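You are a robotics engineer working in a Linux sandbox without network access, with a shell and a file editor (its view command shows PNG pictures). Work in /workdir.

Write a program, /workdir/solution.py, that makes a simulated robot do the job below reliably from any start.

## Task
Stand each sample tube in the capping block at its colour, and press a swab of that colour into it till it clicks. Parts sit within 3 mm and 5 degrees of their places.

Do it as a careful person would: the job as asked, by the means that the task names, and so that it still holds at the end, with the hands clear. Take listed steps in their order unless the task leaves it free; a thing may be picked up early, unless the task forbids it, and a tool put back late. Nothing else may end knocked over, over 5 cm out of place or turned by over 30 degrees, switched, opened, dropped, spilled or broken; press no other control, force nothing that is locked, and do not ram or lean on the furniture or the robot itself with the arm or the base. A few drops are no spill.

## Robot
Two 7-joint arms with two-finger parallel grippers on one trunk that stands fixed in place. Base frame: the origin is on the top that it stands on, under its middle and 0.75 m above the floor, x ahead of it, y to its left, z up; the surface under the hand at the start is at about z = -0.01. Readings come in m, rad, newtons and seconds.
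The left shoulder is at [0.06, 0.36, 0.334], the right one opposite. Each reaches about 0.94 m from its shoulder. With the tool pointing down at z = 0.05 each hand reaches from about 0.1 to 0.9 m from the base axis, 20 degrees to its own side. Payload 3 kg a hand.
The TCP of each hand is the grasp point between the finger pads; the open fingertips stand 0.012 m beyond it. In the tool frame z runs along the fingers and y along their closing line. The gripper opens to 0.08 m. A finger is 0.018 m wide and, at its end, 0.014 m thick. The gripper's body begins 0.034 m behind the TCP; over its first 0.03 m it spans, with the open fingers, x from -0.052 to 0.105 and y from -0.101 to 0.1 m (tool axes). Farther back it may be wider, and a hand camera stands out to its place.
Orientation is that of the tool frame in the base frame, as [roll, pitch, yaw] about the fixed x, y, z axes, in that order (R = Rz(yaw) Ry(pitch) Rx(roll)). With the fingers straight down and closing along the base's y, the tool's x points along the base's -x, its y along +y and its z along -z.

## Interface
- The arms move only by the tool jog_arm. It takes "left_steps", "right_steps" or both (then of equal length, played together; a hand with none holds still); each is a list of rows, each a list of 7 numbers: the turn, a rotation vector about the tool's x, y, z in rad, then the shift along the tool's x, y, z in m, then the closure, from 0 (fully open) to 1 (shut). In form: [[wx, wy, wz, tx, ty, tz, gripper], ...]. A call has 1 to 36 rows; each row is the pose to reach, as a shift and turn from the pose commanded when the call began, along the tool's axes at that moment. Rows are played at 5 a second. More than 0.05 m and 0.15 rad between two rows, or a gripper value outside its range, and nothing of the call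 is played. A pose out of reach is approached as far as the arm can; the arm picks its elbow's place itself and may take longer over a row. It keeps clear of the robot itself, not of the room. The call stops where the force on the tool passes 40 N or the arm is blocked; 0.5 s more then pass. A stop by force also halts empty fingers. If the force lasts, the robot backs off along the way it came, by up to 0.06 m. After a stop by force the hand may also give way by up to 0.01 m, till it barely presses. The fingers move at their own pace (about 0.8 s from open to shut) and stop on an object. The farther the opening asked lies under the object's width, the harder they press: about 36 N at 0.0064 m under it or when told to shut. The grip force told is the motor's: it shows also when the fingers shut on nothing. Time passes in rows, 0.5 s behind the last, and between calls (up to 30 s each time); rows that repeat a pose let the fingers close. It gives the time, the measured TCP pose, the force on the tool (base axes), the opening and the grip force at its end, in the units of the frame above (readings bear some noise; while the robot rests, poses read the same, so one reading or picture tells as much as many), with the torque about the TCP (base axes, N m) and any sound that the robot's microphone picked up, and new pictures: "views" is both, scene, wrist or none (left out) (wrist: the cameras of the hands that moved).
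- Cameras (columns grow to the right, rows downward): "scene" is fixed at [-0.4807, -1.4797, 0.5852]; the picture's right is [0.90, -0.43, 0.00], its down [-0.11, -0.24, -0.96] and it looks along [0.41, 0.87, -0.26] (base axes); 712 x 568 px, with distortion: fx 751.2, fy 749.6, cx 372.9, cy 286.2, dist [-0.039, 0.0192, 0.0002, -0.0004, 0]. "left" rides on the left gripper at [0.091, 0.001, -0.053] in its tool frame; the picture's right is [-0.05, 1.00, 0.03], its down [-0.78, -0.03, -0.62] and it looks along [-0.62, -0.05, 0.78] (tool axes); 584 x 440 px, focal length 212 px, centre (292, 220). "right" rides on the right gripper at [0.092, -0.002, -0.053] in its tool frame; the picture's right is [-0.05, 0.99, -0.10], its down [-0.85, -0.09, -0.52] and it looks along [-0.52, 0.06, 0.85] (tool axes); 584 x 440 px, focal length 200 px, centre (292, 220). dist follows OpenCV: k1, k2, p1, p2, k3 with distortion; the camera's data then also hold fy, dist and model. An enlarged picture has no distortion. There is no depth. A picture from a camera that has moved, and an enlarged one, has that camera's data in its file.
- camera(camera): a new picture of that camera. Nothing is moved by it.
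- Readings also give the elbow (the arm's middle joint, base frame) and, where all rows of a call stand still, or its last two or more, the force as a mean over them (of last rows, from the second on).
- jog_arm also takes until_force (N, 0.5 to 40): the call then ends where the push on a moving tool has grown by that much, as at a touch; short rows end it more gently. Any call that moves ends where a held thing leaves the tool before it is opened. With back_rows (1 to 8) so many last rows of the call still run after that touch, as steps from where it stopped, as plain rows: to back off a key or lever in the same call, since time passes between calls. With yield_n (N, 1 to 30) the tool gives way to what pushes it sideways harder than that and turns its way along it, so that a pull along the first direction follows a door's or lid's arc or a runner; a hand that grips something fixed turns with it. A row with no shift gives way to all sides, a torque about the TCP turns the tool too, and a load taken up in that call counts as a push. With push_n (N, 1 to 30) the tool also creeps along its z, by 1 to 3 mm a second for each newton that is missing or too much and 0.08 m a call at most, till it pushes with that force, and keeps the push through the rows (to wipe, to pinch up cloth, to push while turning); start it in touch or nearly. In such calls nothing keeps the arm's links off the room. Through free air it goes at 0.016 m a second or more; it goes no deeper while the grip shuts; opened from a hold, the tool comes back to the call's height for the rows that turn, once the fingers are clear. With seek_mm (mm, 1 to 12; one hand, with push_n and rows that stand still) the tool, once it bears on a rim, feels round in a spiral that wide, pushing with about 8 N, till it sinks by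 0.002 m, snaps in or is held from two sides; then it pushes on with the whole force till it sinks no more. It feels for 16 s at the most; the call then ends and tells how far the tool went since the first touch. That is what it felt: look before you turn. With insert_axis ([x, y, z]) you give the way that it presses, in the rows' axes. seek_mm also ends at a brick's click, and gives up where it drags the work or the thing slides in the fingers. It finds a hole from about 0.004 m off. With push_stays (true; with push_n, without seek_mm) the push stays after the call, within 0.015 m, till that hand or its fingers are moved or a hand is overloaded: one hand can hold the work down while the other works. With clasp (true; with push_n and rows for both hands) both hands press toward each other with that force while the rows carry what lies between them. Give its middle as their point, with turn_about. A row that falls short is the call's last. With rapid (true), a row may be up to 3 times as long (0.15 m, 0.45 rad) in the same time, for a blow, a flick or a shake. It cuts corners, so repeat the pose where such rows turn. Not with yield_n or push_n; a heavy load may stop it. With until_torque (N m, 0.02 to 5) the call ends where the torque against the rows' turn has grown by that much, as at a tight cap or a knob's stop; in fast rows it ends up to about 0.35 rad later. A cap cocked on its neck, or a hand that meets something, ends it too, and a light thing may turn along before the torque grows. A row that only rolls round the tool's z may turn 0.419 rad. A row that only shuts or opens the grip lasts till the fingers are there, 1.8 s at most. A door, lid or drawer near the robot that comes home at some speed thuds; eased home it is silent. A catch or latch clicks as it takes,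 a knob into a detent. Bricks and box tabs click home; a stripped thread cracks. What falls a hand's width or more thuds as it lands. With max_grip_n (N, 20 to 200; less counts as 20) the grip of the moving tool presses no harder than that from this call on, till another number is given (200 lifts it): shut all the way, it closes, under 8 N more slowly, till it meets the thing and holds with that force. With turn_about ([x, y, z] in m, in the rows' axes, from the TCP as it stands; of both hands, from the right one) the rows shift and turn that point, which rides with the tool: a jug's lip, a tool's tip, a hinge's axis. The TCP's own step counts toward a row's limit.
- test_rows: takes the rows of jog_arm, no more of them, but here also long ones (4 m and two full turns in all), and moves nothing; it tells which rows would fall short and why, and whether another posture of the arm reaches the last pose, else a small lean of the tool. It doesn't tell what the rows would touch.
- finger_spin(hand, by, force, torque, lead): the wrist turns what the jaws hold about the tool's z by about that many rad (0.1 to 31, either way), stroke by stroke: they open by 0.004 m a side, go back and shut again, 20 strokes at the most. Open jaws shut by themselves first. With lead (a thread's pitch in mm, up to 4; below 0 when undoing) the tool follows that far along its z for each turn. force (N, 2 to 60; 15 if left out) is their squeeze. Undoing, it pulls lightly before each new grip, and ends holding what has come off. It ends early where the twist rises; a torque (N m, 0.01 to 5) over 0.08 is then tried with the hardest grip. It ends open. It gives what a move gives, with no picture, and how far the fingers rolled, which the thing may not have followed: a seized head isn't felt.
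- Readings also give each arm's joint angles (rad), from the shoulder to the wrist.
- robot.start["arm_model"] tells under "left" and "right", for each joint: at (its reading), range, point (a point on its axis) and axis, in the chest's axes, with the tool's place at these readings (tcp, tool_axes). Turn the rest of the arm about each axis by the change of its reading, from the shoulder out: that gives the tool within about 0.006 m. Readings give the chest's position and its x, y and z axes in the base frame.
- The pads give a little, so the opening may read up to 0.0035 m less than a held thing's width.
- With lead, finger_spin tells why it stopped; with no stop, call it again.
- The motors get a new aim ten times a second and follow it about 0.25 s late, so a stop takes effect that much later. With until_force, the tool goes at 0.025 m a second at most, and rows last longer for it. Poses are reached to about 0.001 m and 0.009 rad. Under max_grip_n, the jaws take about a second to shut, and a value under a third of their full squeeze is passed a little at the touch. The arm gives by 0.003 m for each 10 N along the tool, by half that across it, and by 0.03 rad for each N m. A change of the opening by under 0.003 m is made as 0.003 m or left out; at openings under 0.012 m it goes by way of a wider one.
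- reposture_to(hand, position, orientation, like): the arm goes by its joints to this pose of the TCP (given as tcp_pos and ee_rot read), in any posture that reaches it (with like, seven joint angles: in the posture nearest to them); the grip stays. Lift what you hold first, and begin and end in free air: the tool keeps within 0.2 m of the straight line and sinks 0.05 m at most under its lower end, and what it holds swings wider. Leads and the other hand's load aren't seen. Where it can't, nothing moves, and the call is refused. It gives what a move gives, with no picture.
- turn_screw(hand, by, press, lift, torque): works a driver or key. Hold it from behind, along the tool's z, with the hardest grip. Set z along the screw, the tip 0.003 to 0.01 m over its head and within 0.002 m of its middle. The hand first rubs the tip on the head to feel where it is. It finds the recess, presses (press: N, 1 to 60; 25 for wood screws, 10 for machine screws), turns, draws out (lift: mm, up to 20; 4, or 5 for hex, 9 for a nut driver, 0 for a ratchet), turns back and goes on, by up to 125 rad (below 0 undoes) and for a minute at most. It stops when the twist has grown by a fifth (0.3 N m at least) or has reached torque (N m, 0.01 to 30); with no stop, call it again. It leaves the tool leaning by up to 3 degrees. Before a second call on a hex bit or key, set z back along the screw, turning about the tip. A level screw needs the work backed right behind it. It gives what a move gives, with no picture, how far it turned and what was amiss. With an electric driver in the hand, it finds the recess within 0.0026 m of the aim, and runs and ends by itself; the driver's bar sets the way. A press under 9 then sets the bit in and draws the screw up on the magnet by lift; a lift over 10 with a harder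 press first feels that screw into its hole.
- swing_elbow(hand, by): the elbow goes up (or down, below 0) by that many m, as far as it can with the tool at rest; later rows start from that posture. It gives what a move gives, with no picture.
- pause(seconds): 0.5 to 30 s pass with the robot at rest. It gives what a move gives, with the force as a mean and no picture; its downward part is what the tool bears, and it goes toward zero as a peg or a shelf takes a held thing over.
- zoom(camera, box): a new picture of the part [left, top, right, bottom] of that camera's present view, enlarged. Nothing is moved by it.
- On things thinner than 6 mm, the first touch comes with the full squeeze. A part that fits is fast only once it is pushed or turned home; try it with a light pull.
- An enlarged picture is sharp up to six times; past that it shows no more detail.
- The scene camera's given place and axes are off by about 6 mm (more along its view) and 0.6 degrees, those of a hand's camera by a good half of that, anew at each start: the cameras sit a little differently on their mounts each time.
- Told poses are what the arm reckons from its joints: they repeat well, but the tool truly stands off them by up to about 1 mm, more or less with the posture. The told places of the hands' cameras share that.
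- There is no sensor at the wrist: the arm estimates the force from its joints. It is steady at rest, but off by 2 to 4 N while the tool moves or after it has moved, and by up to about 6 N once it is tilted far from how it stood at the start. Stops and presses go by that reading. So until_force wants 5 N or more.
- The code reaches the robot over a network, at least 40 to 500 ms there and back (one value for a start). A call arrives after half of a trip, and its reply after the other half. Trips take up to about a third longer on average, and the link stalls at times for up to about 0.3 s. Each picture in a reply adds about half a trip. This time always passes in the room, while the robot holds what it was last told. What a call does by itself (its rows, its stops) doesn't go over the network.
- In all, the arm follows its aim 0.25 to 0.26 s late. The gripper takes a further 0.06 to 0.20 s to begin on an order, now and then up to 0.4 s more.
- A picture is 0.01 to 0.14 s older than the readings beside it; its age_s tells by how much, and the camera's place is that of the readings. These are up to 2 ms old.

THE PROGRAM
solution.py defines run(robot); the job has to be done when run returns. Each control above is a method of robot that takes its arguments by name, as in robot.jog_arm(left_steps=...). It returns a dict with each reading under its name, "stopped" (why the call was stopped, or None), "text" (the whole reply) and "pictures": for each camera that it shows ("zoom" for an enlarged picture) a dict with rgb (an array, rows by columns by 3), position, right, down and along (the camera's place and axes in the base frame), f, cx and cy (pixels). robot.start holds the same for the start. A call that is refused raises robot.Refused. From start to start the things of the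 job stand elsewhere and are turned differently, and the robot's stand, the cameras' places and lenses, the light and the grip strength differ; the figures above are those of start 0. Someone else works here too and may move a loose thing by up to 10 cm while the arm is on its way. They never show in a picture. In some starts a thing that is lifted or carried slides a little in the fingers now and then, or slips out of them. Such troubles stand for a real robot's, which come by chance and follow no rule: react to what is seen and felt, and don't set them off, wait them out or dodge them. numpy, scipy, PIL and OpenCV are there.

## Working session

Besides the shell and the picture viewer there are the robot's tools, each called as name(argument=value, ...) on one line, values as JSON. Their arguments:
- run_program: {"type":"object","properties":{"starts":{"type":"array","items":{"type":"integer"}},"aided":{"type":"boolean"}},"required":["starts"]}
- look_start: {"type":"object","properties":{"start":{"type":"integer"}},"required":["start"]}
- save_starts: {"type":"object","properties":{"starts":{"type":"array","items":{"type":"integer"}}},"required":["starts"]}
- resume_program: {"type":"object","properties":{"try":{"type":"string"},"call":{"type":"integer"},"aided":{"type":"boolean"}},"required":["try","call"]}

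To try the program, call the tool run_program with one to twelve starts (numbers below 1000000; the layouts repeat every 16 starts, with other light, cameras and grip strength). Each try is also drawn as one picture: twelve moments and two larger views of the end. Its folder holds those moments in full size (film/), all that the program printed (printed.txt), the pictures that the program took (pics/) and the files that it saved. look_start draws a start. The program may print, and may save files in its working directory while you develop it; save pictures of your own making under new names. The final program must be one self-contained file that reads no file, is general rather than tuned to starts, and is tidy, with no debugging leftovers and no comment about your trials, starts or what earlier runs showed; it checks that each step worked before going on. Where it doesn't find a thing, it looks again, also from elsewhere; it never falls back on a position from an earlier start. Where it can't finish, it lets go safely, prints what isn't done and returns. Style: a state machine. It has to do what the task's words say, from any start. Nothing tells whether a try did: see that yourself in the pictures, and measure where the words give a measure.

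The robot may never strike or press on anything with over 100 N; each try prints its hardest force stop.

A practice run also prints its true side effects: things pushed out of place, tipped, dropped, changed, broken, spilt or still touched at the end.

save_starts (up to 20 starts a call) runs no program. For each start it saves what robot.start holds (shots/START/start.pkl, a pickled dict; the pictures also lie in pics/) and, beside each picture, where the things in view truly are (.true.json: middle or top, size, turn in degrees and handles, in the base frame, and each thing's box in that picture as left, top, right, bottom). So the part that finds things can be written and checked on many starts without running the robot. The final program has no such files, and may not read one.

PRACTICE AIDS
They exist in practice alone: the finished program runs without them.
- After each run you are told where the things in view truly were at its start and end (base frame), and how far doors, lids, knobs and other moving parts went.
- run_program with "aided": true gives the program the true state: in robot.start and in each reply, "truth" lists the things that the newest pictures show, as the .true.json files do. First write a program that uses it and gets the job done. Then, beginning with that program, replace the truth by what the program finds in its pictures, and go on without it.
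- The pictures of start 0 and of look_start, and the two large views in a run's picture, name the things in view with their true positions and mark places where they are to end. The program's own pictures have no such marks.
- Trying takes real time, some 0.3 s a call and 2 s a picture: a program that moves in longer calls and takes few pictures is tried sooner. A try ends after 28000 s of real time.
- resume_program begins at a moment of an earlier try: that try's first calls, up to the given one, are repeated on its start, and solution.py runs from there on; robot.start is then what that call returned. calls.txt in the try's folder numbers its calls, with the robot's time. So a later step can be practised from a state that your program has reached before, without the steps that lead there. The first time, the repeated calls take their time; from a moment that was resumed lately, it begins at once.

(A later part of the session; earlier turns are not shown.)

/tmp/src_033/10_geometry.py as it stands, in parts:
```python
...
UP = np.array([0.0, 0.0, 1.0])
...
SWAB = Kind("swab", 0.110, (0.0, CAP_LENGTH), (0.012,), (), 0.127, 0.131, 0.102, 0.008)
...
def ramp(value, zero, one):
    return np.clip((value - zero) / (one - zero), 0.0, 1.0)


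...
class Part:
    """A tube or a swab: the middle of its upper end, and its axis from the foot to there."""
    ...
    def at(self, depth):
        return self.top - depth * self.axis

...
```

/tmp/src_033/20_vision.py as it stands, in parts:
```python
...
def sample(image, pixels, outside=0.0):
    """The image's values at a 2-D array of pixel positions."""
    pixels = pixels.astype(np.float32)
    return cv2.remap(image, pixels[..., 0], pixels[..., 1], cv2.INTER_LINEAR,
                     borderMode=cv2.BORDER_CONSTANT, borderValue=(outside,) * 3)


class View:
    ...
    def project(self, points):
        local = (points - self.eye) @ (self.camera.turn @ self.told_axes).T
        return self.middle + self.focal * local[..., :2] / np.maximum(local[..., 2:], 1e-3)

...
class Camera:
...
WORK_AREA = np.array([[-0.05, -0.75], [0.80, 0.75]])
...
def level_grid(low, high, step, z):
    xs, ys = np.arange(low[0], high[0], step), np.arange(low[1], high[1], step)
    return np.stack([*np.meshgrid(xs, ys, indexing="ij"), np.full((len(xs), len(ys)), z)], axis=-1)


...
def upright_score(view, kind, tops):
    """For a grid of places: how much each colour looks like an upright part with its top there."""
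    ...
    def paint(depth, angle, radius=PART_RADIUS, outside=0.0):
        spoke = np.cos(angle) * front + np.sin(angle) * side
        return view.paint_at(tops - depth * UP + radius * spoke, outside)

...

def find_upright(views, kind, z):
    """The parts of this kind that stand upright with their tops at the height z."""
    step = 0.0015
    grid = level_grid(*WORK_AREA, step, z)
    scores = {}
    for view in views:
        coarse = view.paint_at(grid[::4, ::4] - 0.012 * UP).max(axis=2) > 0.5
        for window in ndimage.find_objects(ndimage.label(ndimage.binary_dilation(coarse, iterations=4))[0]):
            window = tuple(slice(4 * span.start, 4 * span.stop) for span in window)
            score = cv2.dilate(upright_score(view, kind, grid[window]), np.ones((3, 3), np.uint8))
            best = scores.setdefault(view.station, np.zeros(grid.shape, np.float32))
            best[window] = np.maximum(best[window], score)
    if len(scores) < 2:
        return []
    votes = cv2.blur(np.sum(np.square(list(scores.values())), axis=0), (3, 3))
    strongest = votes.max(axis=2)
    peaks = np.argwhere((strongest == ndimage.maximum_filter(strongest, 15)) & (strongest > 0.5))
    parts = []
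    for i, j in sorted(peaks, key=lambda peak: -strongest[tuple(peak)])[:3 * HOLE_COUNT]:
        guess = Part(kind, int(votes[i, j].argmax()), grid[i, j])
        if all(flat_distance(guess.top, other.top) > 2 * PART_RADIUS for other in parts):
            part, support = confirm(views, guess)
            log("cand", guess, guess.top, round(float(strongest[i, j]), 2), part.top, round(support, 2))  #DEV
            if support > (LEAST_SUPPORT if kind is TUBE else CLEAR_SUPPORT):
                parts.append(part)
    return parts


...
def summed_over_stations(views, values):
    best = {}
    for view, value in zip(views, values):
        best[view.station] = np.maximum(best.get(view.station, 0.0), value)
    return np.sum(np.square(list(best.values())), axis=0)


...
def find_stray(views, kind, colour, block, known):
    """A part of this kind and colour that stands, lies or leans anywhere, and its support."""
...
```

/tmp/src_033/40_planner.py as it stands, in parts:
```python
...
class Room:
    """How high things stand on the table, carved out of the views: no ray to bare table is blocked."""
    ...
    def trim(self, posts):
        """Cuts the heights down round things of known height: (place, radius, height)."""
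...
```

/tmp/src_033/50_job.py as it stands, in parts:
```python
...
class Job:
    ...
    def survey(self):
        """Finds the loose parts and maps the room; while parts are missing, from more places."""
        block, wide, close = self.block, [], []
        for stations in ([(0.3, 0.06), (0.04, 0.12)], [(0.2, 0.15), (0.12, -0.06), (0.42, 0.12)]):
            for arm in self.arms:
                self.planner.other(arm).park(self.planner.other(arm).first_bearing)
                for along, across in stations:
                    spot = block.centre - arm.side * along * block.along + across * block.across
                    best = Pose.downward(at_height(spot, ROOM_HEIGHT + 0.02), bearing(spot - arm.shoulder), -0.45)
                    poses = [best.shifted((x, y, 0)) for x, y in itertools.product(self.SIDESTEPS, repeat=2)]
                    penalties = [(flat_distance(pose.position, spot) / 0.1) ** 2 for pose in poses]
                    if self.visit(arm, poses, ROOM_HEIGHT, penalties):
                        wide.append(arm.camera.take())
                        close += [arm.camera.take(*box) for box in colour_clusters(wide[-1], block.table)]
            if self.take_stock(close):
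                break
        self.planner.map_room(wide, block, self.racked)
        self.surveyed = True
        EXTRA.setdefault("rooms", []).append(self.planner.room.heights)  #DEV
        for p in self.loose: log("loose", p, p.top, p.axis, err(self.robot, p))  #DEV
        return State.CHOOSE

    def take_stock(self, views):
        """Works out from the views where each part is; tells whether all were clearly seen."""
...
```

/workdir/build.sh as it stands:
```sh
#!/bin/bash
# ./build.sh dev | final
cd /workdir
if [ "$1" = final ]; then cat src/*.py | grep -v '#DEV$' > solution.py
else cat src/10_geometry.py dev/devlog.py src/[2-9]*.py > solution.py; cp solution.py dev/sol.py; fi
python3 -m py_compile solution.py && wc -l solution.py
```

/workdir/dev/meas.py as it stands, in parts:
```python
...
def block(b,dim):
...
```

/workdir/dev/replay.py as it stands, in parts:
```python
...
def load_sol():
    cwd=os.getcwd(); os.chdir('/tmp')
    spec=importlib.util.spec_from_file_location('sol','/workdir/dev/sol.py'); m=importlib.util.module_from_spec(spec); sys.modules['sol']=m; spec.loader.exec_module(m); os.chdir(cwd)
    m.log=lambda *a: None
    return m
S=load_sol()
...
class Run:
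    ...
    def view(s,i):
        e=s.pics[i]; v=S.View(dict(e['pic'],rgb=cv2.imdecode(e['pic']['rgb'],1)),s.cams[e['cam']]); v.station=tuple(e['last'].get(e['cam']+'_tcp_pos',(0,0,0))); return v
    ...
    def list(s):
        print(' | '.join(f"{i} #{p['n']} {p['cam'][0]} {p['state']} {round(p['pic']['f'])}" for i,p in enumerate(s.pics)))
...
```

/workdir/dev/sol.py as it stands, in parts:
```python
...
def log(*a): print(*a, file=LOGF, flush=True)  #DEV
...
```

View /workdir/runs/033_start132/film.png

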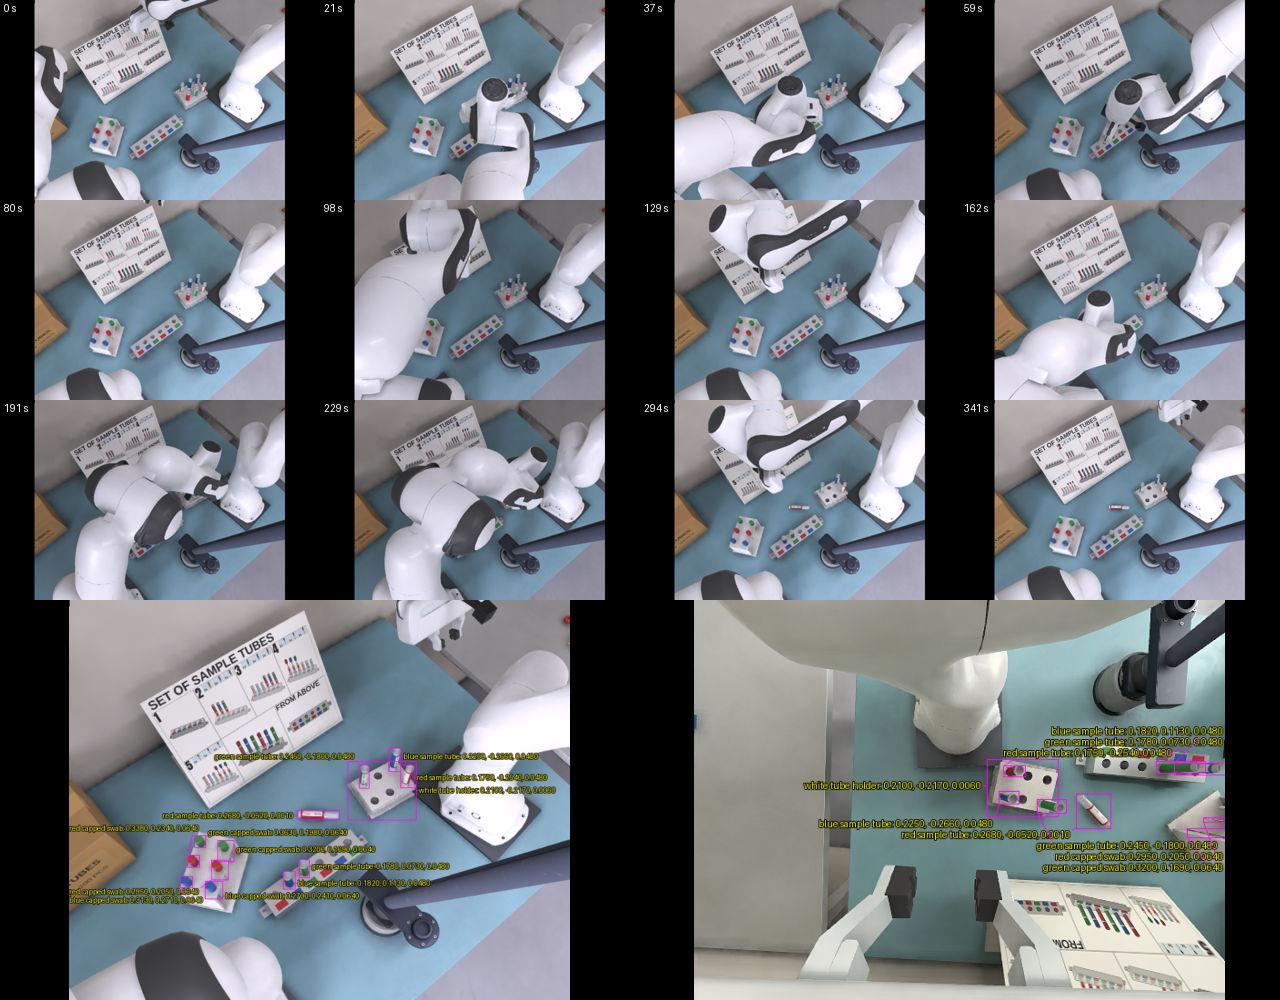

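```bash
cd /workdir && export OMP_NUM_THREADS=1 && ./build.sh dev && cat > dev/t_mem.py <<'E'
import sys,time,tracemalloc,resource; sys.path.insert(0,'/workdir/dev')
from replay import *
print('after import MB',resource.getrusage(0).ru_maxrss//1024)
K=dict(tube=S.TUBE,swab=S.SWAB); un=lambda p: S.Part(K[p[0]],p[1],np.array(p[2]),np.array(p[3]))
r=Run('031_start119'); sns=r.L['extra']['snaps']; k=[i for i,s in enumerate(sns) if s['n']==232 and s['state']=='SURVEY'][0]; sn=sns[k]
ids=[i for i,e in enumerate(r.pics) if sn['n']<e['n']<=sns[k+1]['n']]
tracemalloc.start()
def rep(w): c,p=tracemalloc.get_traced_memory(); print(w,'now',c>>20,'peak',p>>20,'t',round(time.process_time(),1)); tracemalloc.reset_peak()
views=[r.view(i) for i in ids]; rep(f'{len(views)} views')
close=[v for k,v in enumerate(views) if k and views[k-1].station==v.station]; wide=[v for v in views if v not in close]
S.find_upright(close,S.SWAB,r.block.table+S.SWAB.racked_top); rep('upright')
S.find_stray(close,S.SWAB,2,r.block,[]); rep('stray')
room=S.Room(wide,r.block); rep('room'); room.trim([]); rep('trim')
E
python3 dev/t_mem.py; grep -n "\.rgb\|\.paint\b\|paint_at\|summed_over" src/*.py
```

```text
2008 solution.py
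after import MB 90
37 views now 217 peak 230 t 1.2
upright now 217 peak 425 t 11.9
stray now 217 peak 329 t 45.6
room now 218 peak 237 t 46.1
trim now 227 peak 284 t 46.3
src/20_vision.py:33:        self.rgb = (picture["rgb"] * camera.gains).astype(np.float32)
src/20_vision.py:34:        self.size = np.array(self.rgb.shape[1::-1])
src/20_vision.py:39:        pure = purity(cv2.GaussianBlur(self.rgb, (0, 0), 0.7))
src/20_vision.py:40:        self.paint = ramp(pure, np.float32([0.22, 0.16, 0.13]), np.float32([0.42, 0.30, 0.28]))
src/20_vision.py:63:    def paint_at(self, points, outside=0.0):
src/20_vision.py:64:        return sample(self.paint, self.project(points), outside)
src/20_vision.py:176:    profiles = sample(view.rgb, spots)
src/20_vision.py:236:    inside, outside = view.paint_at(np.array([outline[:, :3] - step, outline[:, :3] + step]))
src/20_vision.py:266:        mask = (view.paint[..., colour] > 0.5).astype(np.uint8)
src/20_vision.py:312:    white = np.nanmedian([sample(view.rgb, view.project(between), np.nan) for view in views], axis=(0, 1, 2))
src/20_vision.py:318:    rows, columns = np.nonzero(view.paint.max(axis=2) > 0.8)
src/20_vision.py:320:    mask = np.zeros(view.rgb.shape[:2], np.uint8)
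src/20_vision.py:335:        return view.paint_at(tops - depth * UP + radius * spoke, outside)
src/20_vision.py:376:        coarse = view.paint_at(grid[::4, ::4] - 0.012 * UP).max(axis=2) > 0.5
src/20_vision.py:400:    mask = (view.paint[..., colour] > 0.4).astype(np.uint8)
src/20_vision.py:413:def summed_over_stations(views, values):
src/20_vision.py:441:    levels = np.log(sample(view.rgb, view.project(part.at(depths) + offsets * side)) + 8)
src/20_vision.py:473:        best = summed_over_stations(views, [cylinder_score(view, mask, middles, axes, length)
src/20_vision.py:484:        summed_over_stations(views, [sample(mask, view.project(grid)) for view, mask in zip(views, masks)])
src/20_vision.py:537:    tints = sample(tint_of(view.rgb, 0.8), pixels)
src/20_vision.py:611:    tint = tint_of(view.rgb, 1.2)
```

```bash
cd /workdir && export OMP_NUM_THREADS=1 && python3 - <<'E'
p='src/20_vision.py'; s=open(p).read()
def sub(a,b):
    global s
    assert s.count(a)==1,(s.count(a),a); s=s.replace(a,b)
sub('''        self.rgb = (picture["rgb"] * camera.gains).astype(np.float32)
        self.size = np.array(self.rgb.shape[1::-1])
''','''        self.raw = np.ascontiguousarray(picture["rgb"], np.uint8)
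        self.gains = np.float32(camera.gains)
        self.size = np.array(self.raw.shape[1::-1])
''')
sub('''        self.paint = ramp(pure, np.float32([0.22, 0.16, 0.13]), np.float32([0.42, 0.30, 0.28]))

''','''        # How surely each pixel is red, green and blue, in per cent.
        self.paint = np.uint8(np.rint(100 * ramp(pure, np.float32([0.22, 0.16, 0.13]), np.float32([0.42, 0.30, 0.28]))))

    @property
    def rgb(self):
        return self.raw * self.gains

''')
sub('''    def paint_at(self, points, outside=0.0):
        return sample(self.paint, self.project(points), outside)
''','''    def rgb_of(self, pixels):
        return sample(self.raw, pixels) * self.gains

    def paint_at(self, points, outside=0.0):
        return sample(self.paint, self.project(points), 100 * outside) / np.float32(100)
''')
sub("profiles = sample(view.rgb, spots)","profiles = view.rgb_of(spots)")
sub("view.paint[..., colour] > 0.5","view.paint[..., colour] > 50")
sub("view.paint[..., colour] > 0.4","view.paint[..., colour] > 40")
sub("view.paint.max(axis=2) > 0.8","view.paint.max(axis=2) > 80")
sub('''    white = np.nanmedian([sample(view.rgb, view.project(between), np.nan) for view in views], axis=(0, 1, 2))''',
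    '''    white = np.nanmedian([sample(view.rgb, view.project(between), np.nan) for view in views], axis=(0, 1, 2))''')
sub("np.log(sample(view.rgb, view.project(part.at(depths) + offsets * side)) + 8)","np.log(view.rgb_of(view.project(part.at(depths) + offsets * side)) + 8)")
sub('''def summed_over_stations(views, values):
    best = {}
    for view, value in zip(views, values):
        best[view.station] = np.maximum(best.get(view.station, 0.0), value)
    return np.sum(np.square(list(best.values())), axis=0)


''','')
sub('''def find_upright(views, kind, z):
    """The parts of this kind that stand upright with their tops at the height z."""
    step = 0.0015
    grid = level_grid(*WORK_AREA, step, z)
    scores = {}
    for view in views:
        coarse = view.paint_at(grid[::4, ::4] - 0.012 * UP).max(axis=2) > 0.5
        for window in ndimage.find_objects(ndimage.label(ndimage.binary_dilation(coarse, iterations=4))[0]):
            window = tuple(slice(4 * span.start, 4 * span.stop) for span in window)
            score = cv2.dilate(upright_score(view, kind, grid[window]), np.ones((3, 3), np.uint8))
            best = scores.setdefault(view.station, np.zeros(grid.shape, np.float32))
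            best[window] = np.maximum(best[window], score)
    if len(scores) < 2:
        return []
    votes = cv2.blur(np.sum(np.square(list(scores.values())), axis=0), (3, 3))
''','''def summed_over_stations(views, values):
    """Joins values from all views, so that each place that was looked from counts once."""
    best = {}
    for view, value in zip(views, values):
        best[view.station] = np.maximum(best.get(view.station, 0.0), value)
    return sum(value ** 2 for value in best.values())


def find_upright(views, kind, z):
    """The parts of this kind that stand upright with their tops at the height z."""
    grid = level_grid(*WORK_AREA, 0.0015, z)

    def scores(view):
        best = np.zeros(grid.shape, np.float32)
        coarse = view.paint_at(grid[::4, ::4] - 0.012 * UP).max(axis=2) > 0.5
        for window in ndimage.find_objects(ndimage.label(ndimage.binary_dilation(coarse, iterations=4))[0]):
            window = tuple(slice(4 * span.start, 4 * span.stop) for span in window)
            score = cv2.dilate(upright_score(view, kind, grid[window]), np.ones((3, 3), np.uint8))
            best[window] = np.maximum(best[window], score)
        return best

    votes = cv2.blur(summed_over_stations(views, map(scores, views)), (3, 3))
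''')
open(p,'w').write(s)
p='src/50_job.py'; s=open(p).read()
sub("            if self.take_stock(close):","            if close and self.take_stock(close):")
open(p,'w').write(s)
E
./build.sh dev; python3 dev/t_mem.py; awk 'length>120' src/*.py | grep -v DEV; head -30 dev/t_first.py; ls runs/*/log.pkl | cut -d/ -f2 | cut -d_ -f1 | uniq -c | tr '\n' ' '
```

```text
2017 solution.py
after import MB 91
37 views now 54 peak 68 t 1.3
upright now 54 peak 151 t 11.9
stray now 54 peak 166 t 48.5
room now 55 peak 74 t 49.0
trim now 64 peak 120 t 49.3
"""replays the first surveys"""
import sys,glob,time; sys.path.insert(0,'/workdir/dev')
from replay import *
from multiprocessing import Pool
cv2.setNumThreads(1)
def one(name):
    r=Run(name); sn=r.L['extra']['snaps']; n0,n1=[(a['n'],b['n']) for a,b in zip(sn,sn[1:]) if a['state']=='SURVEY'][0]
    sup=[]; S.log=lambda *a: sup.append((a[1].kind.name,a[-1])) if a[0]=='cand' else None
    ids=[i for i,e in enumerate(r.pics) if n0<e['n']<=n1]
    views=[(i,r.view(i)) for i in ids]; stations=list(dict.fromkeys(v.station for _,v in views))
    close=[v for k,(i,v) in enumerate(views) if k and views[k-1][1].station==v.station and v.station in stations[:4]]
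    wide=[v for k,(i,v) in enumerate(views) if not (k and views[k-1][1].station==v.station) and v.station in stations[:4]]
    T=[t for i in ids for t in (r.pics[i]['truth'] or [])]
    P={k.name:S.find_upright(close,k,r.block.table+k.racked_top) for k in (S.TUBE,S.SWAB)}
    e=[min(np.linalg.norm(p.at(p.kind.length/2)-t['centre']) for t in T if t['name'].startswith(S.COLOURS[p.colour]) and t['name'].endswith(p.kind.name)) for v in P.values() for p in v] if T else [0]
    room=S.Room(wide,r.block)
    return f"{name} {[len(v) for v in P.values()]} maxerr {max(e)*1e3:.1f} "+' '.join(f"{k}:{np.sort([s for n,s in sup if n==k])[::-1][4:7]}" for k in P)+f" free {np.mean(room.heights[20:100,20:160]==0):.2f}"
names={}
for a in sys.argv[1:]:
    for d in sorted(glob.glob(f'/workdir/runs/{a}_*')): names.setdefault(d.split('start')[-1],d.split('/')[-1])
with Pool(4) as p:
    for o in p.imap(one,names.values()): print(o)
      1 005       1 008       1 009       1 010       3 011       6 012       8 014       8 015       8 016       6 017       6 018       6 019       3 021       4 030       4 031       6 032 
```

```bash
cd /workdir && export OMP_NUM_THREADS=1 && sed -i 's/Pool(4)/Pool(2)/' dev/t_first.py dev/t_held.py dev/t_plug.py; head -c 1500 dev/t_held.py; echo; head -c 600 dev/t_plug.py; echo; timeout 560 python3 dev/t_first.py 032 031 021 019 018 016 015 > /tmp/first_new.txt; cat /tmp/first_new.txt
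```

```text
"""replays the held looks from the snapshots"""
import sys,re,glob,time; sys.path.insert(0,'/workdir/dev')
from replay import *
K=dict(tube=S.TUBE,swab=S.SWAB); un=lambda p: S.Part(K[p[0]],p[1],np.array(p[2]),np.array(p[3]))
msgs=[]; S.log=lambda *a: msgs.append(' '.join(map(str,a[1:])))
E=[]; LE=[]
for name in sys.argv[1:]:
  for d in sorted(glob.glob(f'/workdir/runs/{name}*')):
    r=Run(d.split('/')[-1])
    for sn in r.L['extra']['snaps']:
        if sn['state']!='THREAD_SWAB': continue
        try: i=r.index(sn['n']+1)
        except IndexError: continue
        P=r.pose(i); v=r.view(i); e=r.pics[i]; held=un(sn['held']); msgs.clear()
        T=[t for t in e['truth'] or [] if 'capped' in t['name']]
        if not T: continue
        t=min(T,key=lambda t:np.linalg.norm(np.array(t['centre'])+[0,0,.05]-P.position))
        h=S.locate_held(v,P,held); g=h and S.aim_of_swab(v,P,h)
        if g:
            err=(P.to_base(g).at(0.055)-t['centre'])*1e3; err=np.array([err@S.level(P.heading),err@P.axes[:,1],err[2]]); LE.append(P.lean); E.append(np.r_[err,np.degrees(S.angle_between(g.axis,held.axis))])
        if not g or abs(err).max()>2.2 or E[-1][3]>2: print(d[-11:],e['n'],'lean',round(P.lean,2),'true tilt',t['tilt'],g and E[-1].round(1),msgs)
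E=np.array(E); print(len(E),np.median(E,0).round(2),np.percentile(abs(E),95,axis=0).round(2))
LE=np.array(LE)
for lo,hi in ((-1,-0.3),(-0.3,-0.1),(-0.1,0.1),(0.1,0.3),(0.3,0.6),(0.6,2)):
    m=(LE>lo)&(LE<=hi)
    if m.any(): print(lo,hi,m.
"""both plug hypotheses on the close looks"""
import sys,re,glob,time; sys.path.insert(0,'/workdir/dev')
from replay import *
K=dict(tube=S.TUBE,swab=S.SWAB); un=lambda p: S.Part(K[p[0]],p[1],np.array(p[2]),np.array(p[3]))
msgs=[]; S.log=lambda *a: msgs.append(' '.join(map(str,a[1:])))
np.set_printoptions(precision=1); N=0
for name in sys.argv[1:]:
  for d in sorted(glob.glob(f'/workdir/runs/{name}*')):
    r=Run(d.split('/')[-1]); SN=r.L['extra']['snaps']
    for sn,nx in zip(SN,SN[1:]):
        if sn['state']!='PRESS_SWAB': continue
        ids=[[i for i,e in enumerate(r.pics) if e['n']<=sn[
032_start112 [6, 6] maxerr 2.5 tube:[0.63 0.57] swab:[0.9  0.87 0.24] free 0.57
032_start114 [6, 6] maxerr 1.6 tube:[0.71 0.64] swab:[0.98 0.98 0.23] free 0.51
032_start116 [6, 6] maxerr 2.8 tube:[0.61 0.48] swab:[0.91 0.89 0.17] free 0.54
032_start118 [6, 6] maxerr 1.5 tube:[0.6 0.5] swab:[0.98 0.98 0.21] free 0.55
032_start121 [6, 6] maxerr 2.2 tube:[0.77 0.75] swab:[0.95 0.93 0.32] free 0.50
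032_start122 [5, 6] maxerr 1.7 tube:[0.65] swab:[0.96 0.93 0.22] free 0.52
031_start115 [6, 6] maxerr 1.5 tube:[0.74 0.7 ] swab:[0.95 0.94] free 0.51
031_start117 [6, 6] maxerr 1.7 tube:[0.81 0.74] swab:[0.95 0.95 0.2 ] free 0.50
031_start119 [6, 6] maxerr 0.9 tube:[0.62 0.46] swab:[0.95 0.94 0.2 ] free 0.58
031_start123 [5, 6] maxerr 2.1 tube:[0.48] swab:[0.92 0.91 0.39] free 0.53
021_start100 [6, 6] maxerr 1.6 tube:[0.58 0.51] swab:[0.87 0.85 0.19] free 0.53
021_start109 [6, 6] maxerr 2.1 tube:[0.74 0.55] swab:[1. 1.] free 0.52
021_start111 [6, 6] maxerr 3.9 tube:[0.76 0.71] swab:[0.96 0.91 0.29] free 0.53
019_start33 [6, 6] maxerr 1.1 tube:[0.6  0.58] swab:[0.96 0.91 0.2 ] free 0.52
019_start37 [6, 6] maxerr 1.4 tube:[0.81 0.71] swab:[0.94 0.91 0.24] free 0.51
019_start39 [6, 6] maxerr 1.3 tube:[0.48 0.46] swab:[0.97 0.96 0.2 ] free 0.56
019_start40 [6, 6] maxerr 2.0 tube:[0.61 0.49] swab:[0.99 0.98 0.23] free 0.58
019_start41 [6, 6] maxerr 2.2 tube:[0.75 0.75] swab:[0.97 0.94 0.22] free 0.50
019_start42 [6, 6] maxerr 2.1 tube:[0.65 0.61] swab:[0.97 0.96 0.31] free 0.51
018_start34 [6, 6] maxerr 1.4 tube:[0.71 0.67] swab:[0.97 0.96 0.32] free 0.51
018_start35 [6, 6] maxerr 1.5 tube:[0.75 0.75] swab:[0.96 0.94 0.19] free 0.51
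018_start36 [6, 6] maxerr 2.0 tube:[0.56 0.5 ] swab:[0.92 0.85 0.14] free 0.53
018_start38 [6, 6] maxerr 1.3 tube:[0.67 0.56] swab:[0.94 0.94 0.33] free 0.56
016_start10 [6, 6] maxerr 1.6 tube:[0.69 0.67] swab:[0.95 0.95 0.33] free 0.51
016_start12 [6, 6] maxerr 1.4 tube:[0.76 0.7 ] swab:[0.99 0.9 ] free 0.57
016_start13 [4, 6] maxerr 2.2 tube:[] swab:[1.   1.   0.29] free 0.51
016_start14 [6, 6] maxerr 1.1 tube:[0.75 0.74] swab:[0.96 0.93 0.14] free 0.57
016_start15 [6, 6] maxerr 1.9 tube:[0.76 0.67] swab:[0.98 0.98 0.19] free 0.52
016_start19 [6, 6] maxerr 1.6 tube:[0.74 0.69] swab:[0.95 0.95 0.25] free 0.51
016_start22 [6, 6] maxerr 1.5 tube:[0.65 0.56] swab:[0.98 0.98 0.23] free 0.56
016_start27 [6, 6] maxerr 1.8 tube:[0.61 0.55] swab:[0.9  0.9  0.33] free 0.53
015_start0 [6, 6] maxerr 2.6 tube:[0.57 0.55] swab:[0.89 0.88 0.23] free 0.57
015_start1 [6, 6] maxerr 1.4 tube:[0.62 0.6 ] swab:[0.94 0.93 0.2 ] free 0.53
015_start2 [6, 6] maxerr 3.3 tube:[0.74 0.69] swab:[0.99 0.99 0.3 ] free 0.49
015_start4 [5, 6] maxerr 3.2 tube:[0.49] swab:[0.92 0.84 0.2 ] free 0.53
015_start5 [6, 6] maxerr 1.4 tube:[0.81 0.75] swab:[0.93 0.92 0.23] free 0.50
015_start7 [6, 6] maxerr 3.3 tube:[0.55 0.48] swab:[0.95 0.95 0.19] free 0.58
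015_start8 [6, 6] maxerr 2.0 tube:[0.57 0.51] swab:[1.   0.95 0.21] free 0.57
015_start9 [6, 6] maxerr 1.6 tube:[0.74 0.71] swab:[0.95 0.9  0.23] free 0.50
```

```bash
cd /workdir && export OMP_NUM_THREADS=1 && (timeout 250 python3 dev/t_held.py 016 021 > /tmp/held_new.txt 2>&1 & timeout 250 python3 dev/t_stray.py 032_start116:514 032_start122:447 019_start33:312 019_start33:538 | cut -c1-250; wait); cut -c1-200 /tmp/held_new.txt; cat /tmp/src_033/10_geometry.py dev/devlog.py /tmp/src_033/[2-9]*.py > dev/sol.py; timeout 300 python3 dev/t_first.py 032 031 016 > /tmp/first_old.txt; grep -E "122|123|116|start13|119" /tmp/first_old.txt; ./build.sh dev
```

```text
032_start116 #514 st4 True n=12 36s red swab [ 0.128  0.148 -0.001] ERR [ 0.9 -0.1  2.5] tilt 150.2/150; red swab [0.195 0.175 0.116] ERR [1.3 0.3 1.9] tilt 67.5/67; blue swab [0.315 0.391 0.112] ERR [-1.8 -2.1  2.6] tilt 69.6/64
032_start116 #514 st10 True n=12 48s red swab [0.128 0.146 0.001] ERR [ 1.5 -1.6  4.1] tilt 149.9/150; red swab [0.196 0.175 0.116] ERR [0.9 0.3 1.7] tilt 67.2/67; blue swab [0.317 0.39  0.112] ERR [-0.7  0.5 -0.2] tilt 66.0/64
032_start122 #447 st4 True n=12 18s green swab [0.355 0.038 0.122] ERR [ 0.7 -0.4 -5. ] tilt 0.0/0; blue swab [ 0.254 -0.035  0.112] ERR [-0.6 -1.2 -1.8] tilt 63.7/65
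032_start122 #447 st10 True n=12 27s green swab [0.354 0.038 0.122] ERR [ 0.5 -0.2 -5. ] tilt 0.0/0; blue swab [ 0.255 -0.035  0.112] ERR [-0.7 -2.6 -3.2] tilt 61.8/65
019_start33 #312 st4 True n=12 15s red tube [0.169 0.168 0.04 ] ERR [-0.8  0.4 -0. ] tilt 90.1/90
019_start33 #538 st4 True n=12 38s green swab [0.342 0.272 0.005] ERR [-0.4  0.6 -3.3] tilt 85.7/90
019_start33 #538 st10 True n=12 26s green swab [0.342 0.272 0.004] ERR [-0.4  0.4 -0.8] tilt 89.6/90
21_start111 321 lean -0.32 true tilt 3 [-2.4  1.7  3.9  2.8] ['True 1.0 [-0.4328  1.097   1.0876]', 'True 1.0 [-0.4649  1.0995  1.1196]', '1.0', '1.0 8 125']
67 [-0.4   0.12  0.05  0.47] [1.46 1.12 1.45 0.88]
-1 -0.3 6 [-0.48 -0.17  0.47  0.83] [2.43 1.67 3.87 2.76]
-0.3 -0.1 18 [-0.76  0.06  0.46  0.75] [2.08 1.47 1.84 0.84]
-0.1 0.1 37 [-0.3   0.21 -0.11  0.46] [1.6  1.26 1.41 0.89]
0.1 0.3 6 [-0.31 -0.05  0.16  0.46] [0.41 0.88 0.48 0.48]
032_start116 [6, 6] maxerr 2.8 tube:[0.58 0.48] swab:[0.91 0.89 0.17] free 0.54
032_start122 [5, 6] maxerr 1.7 tube:[0.65] swab:[0.95 0.93 0.22] free 0.52
031_start119 [6, 6] maxerr 0.9 tube:[0.62 0.48] swab:[0.95 0.93 0.19] free 0.58
031_start123 [5, 6] maxerr 2.1 tube:[0.48] swab:[0.92 0.91 0.39] free 0.53
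016_start13 [4, 6] maxerr 2.2 tube:[] swab:[1.   1.   0.29] free 0.51
2017 solution.py
```

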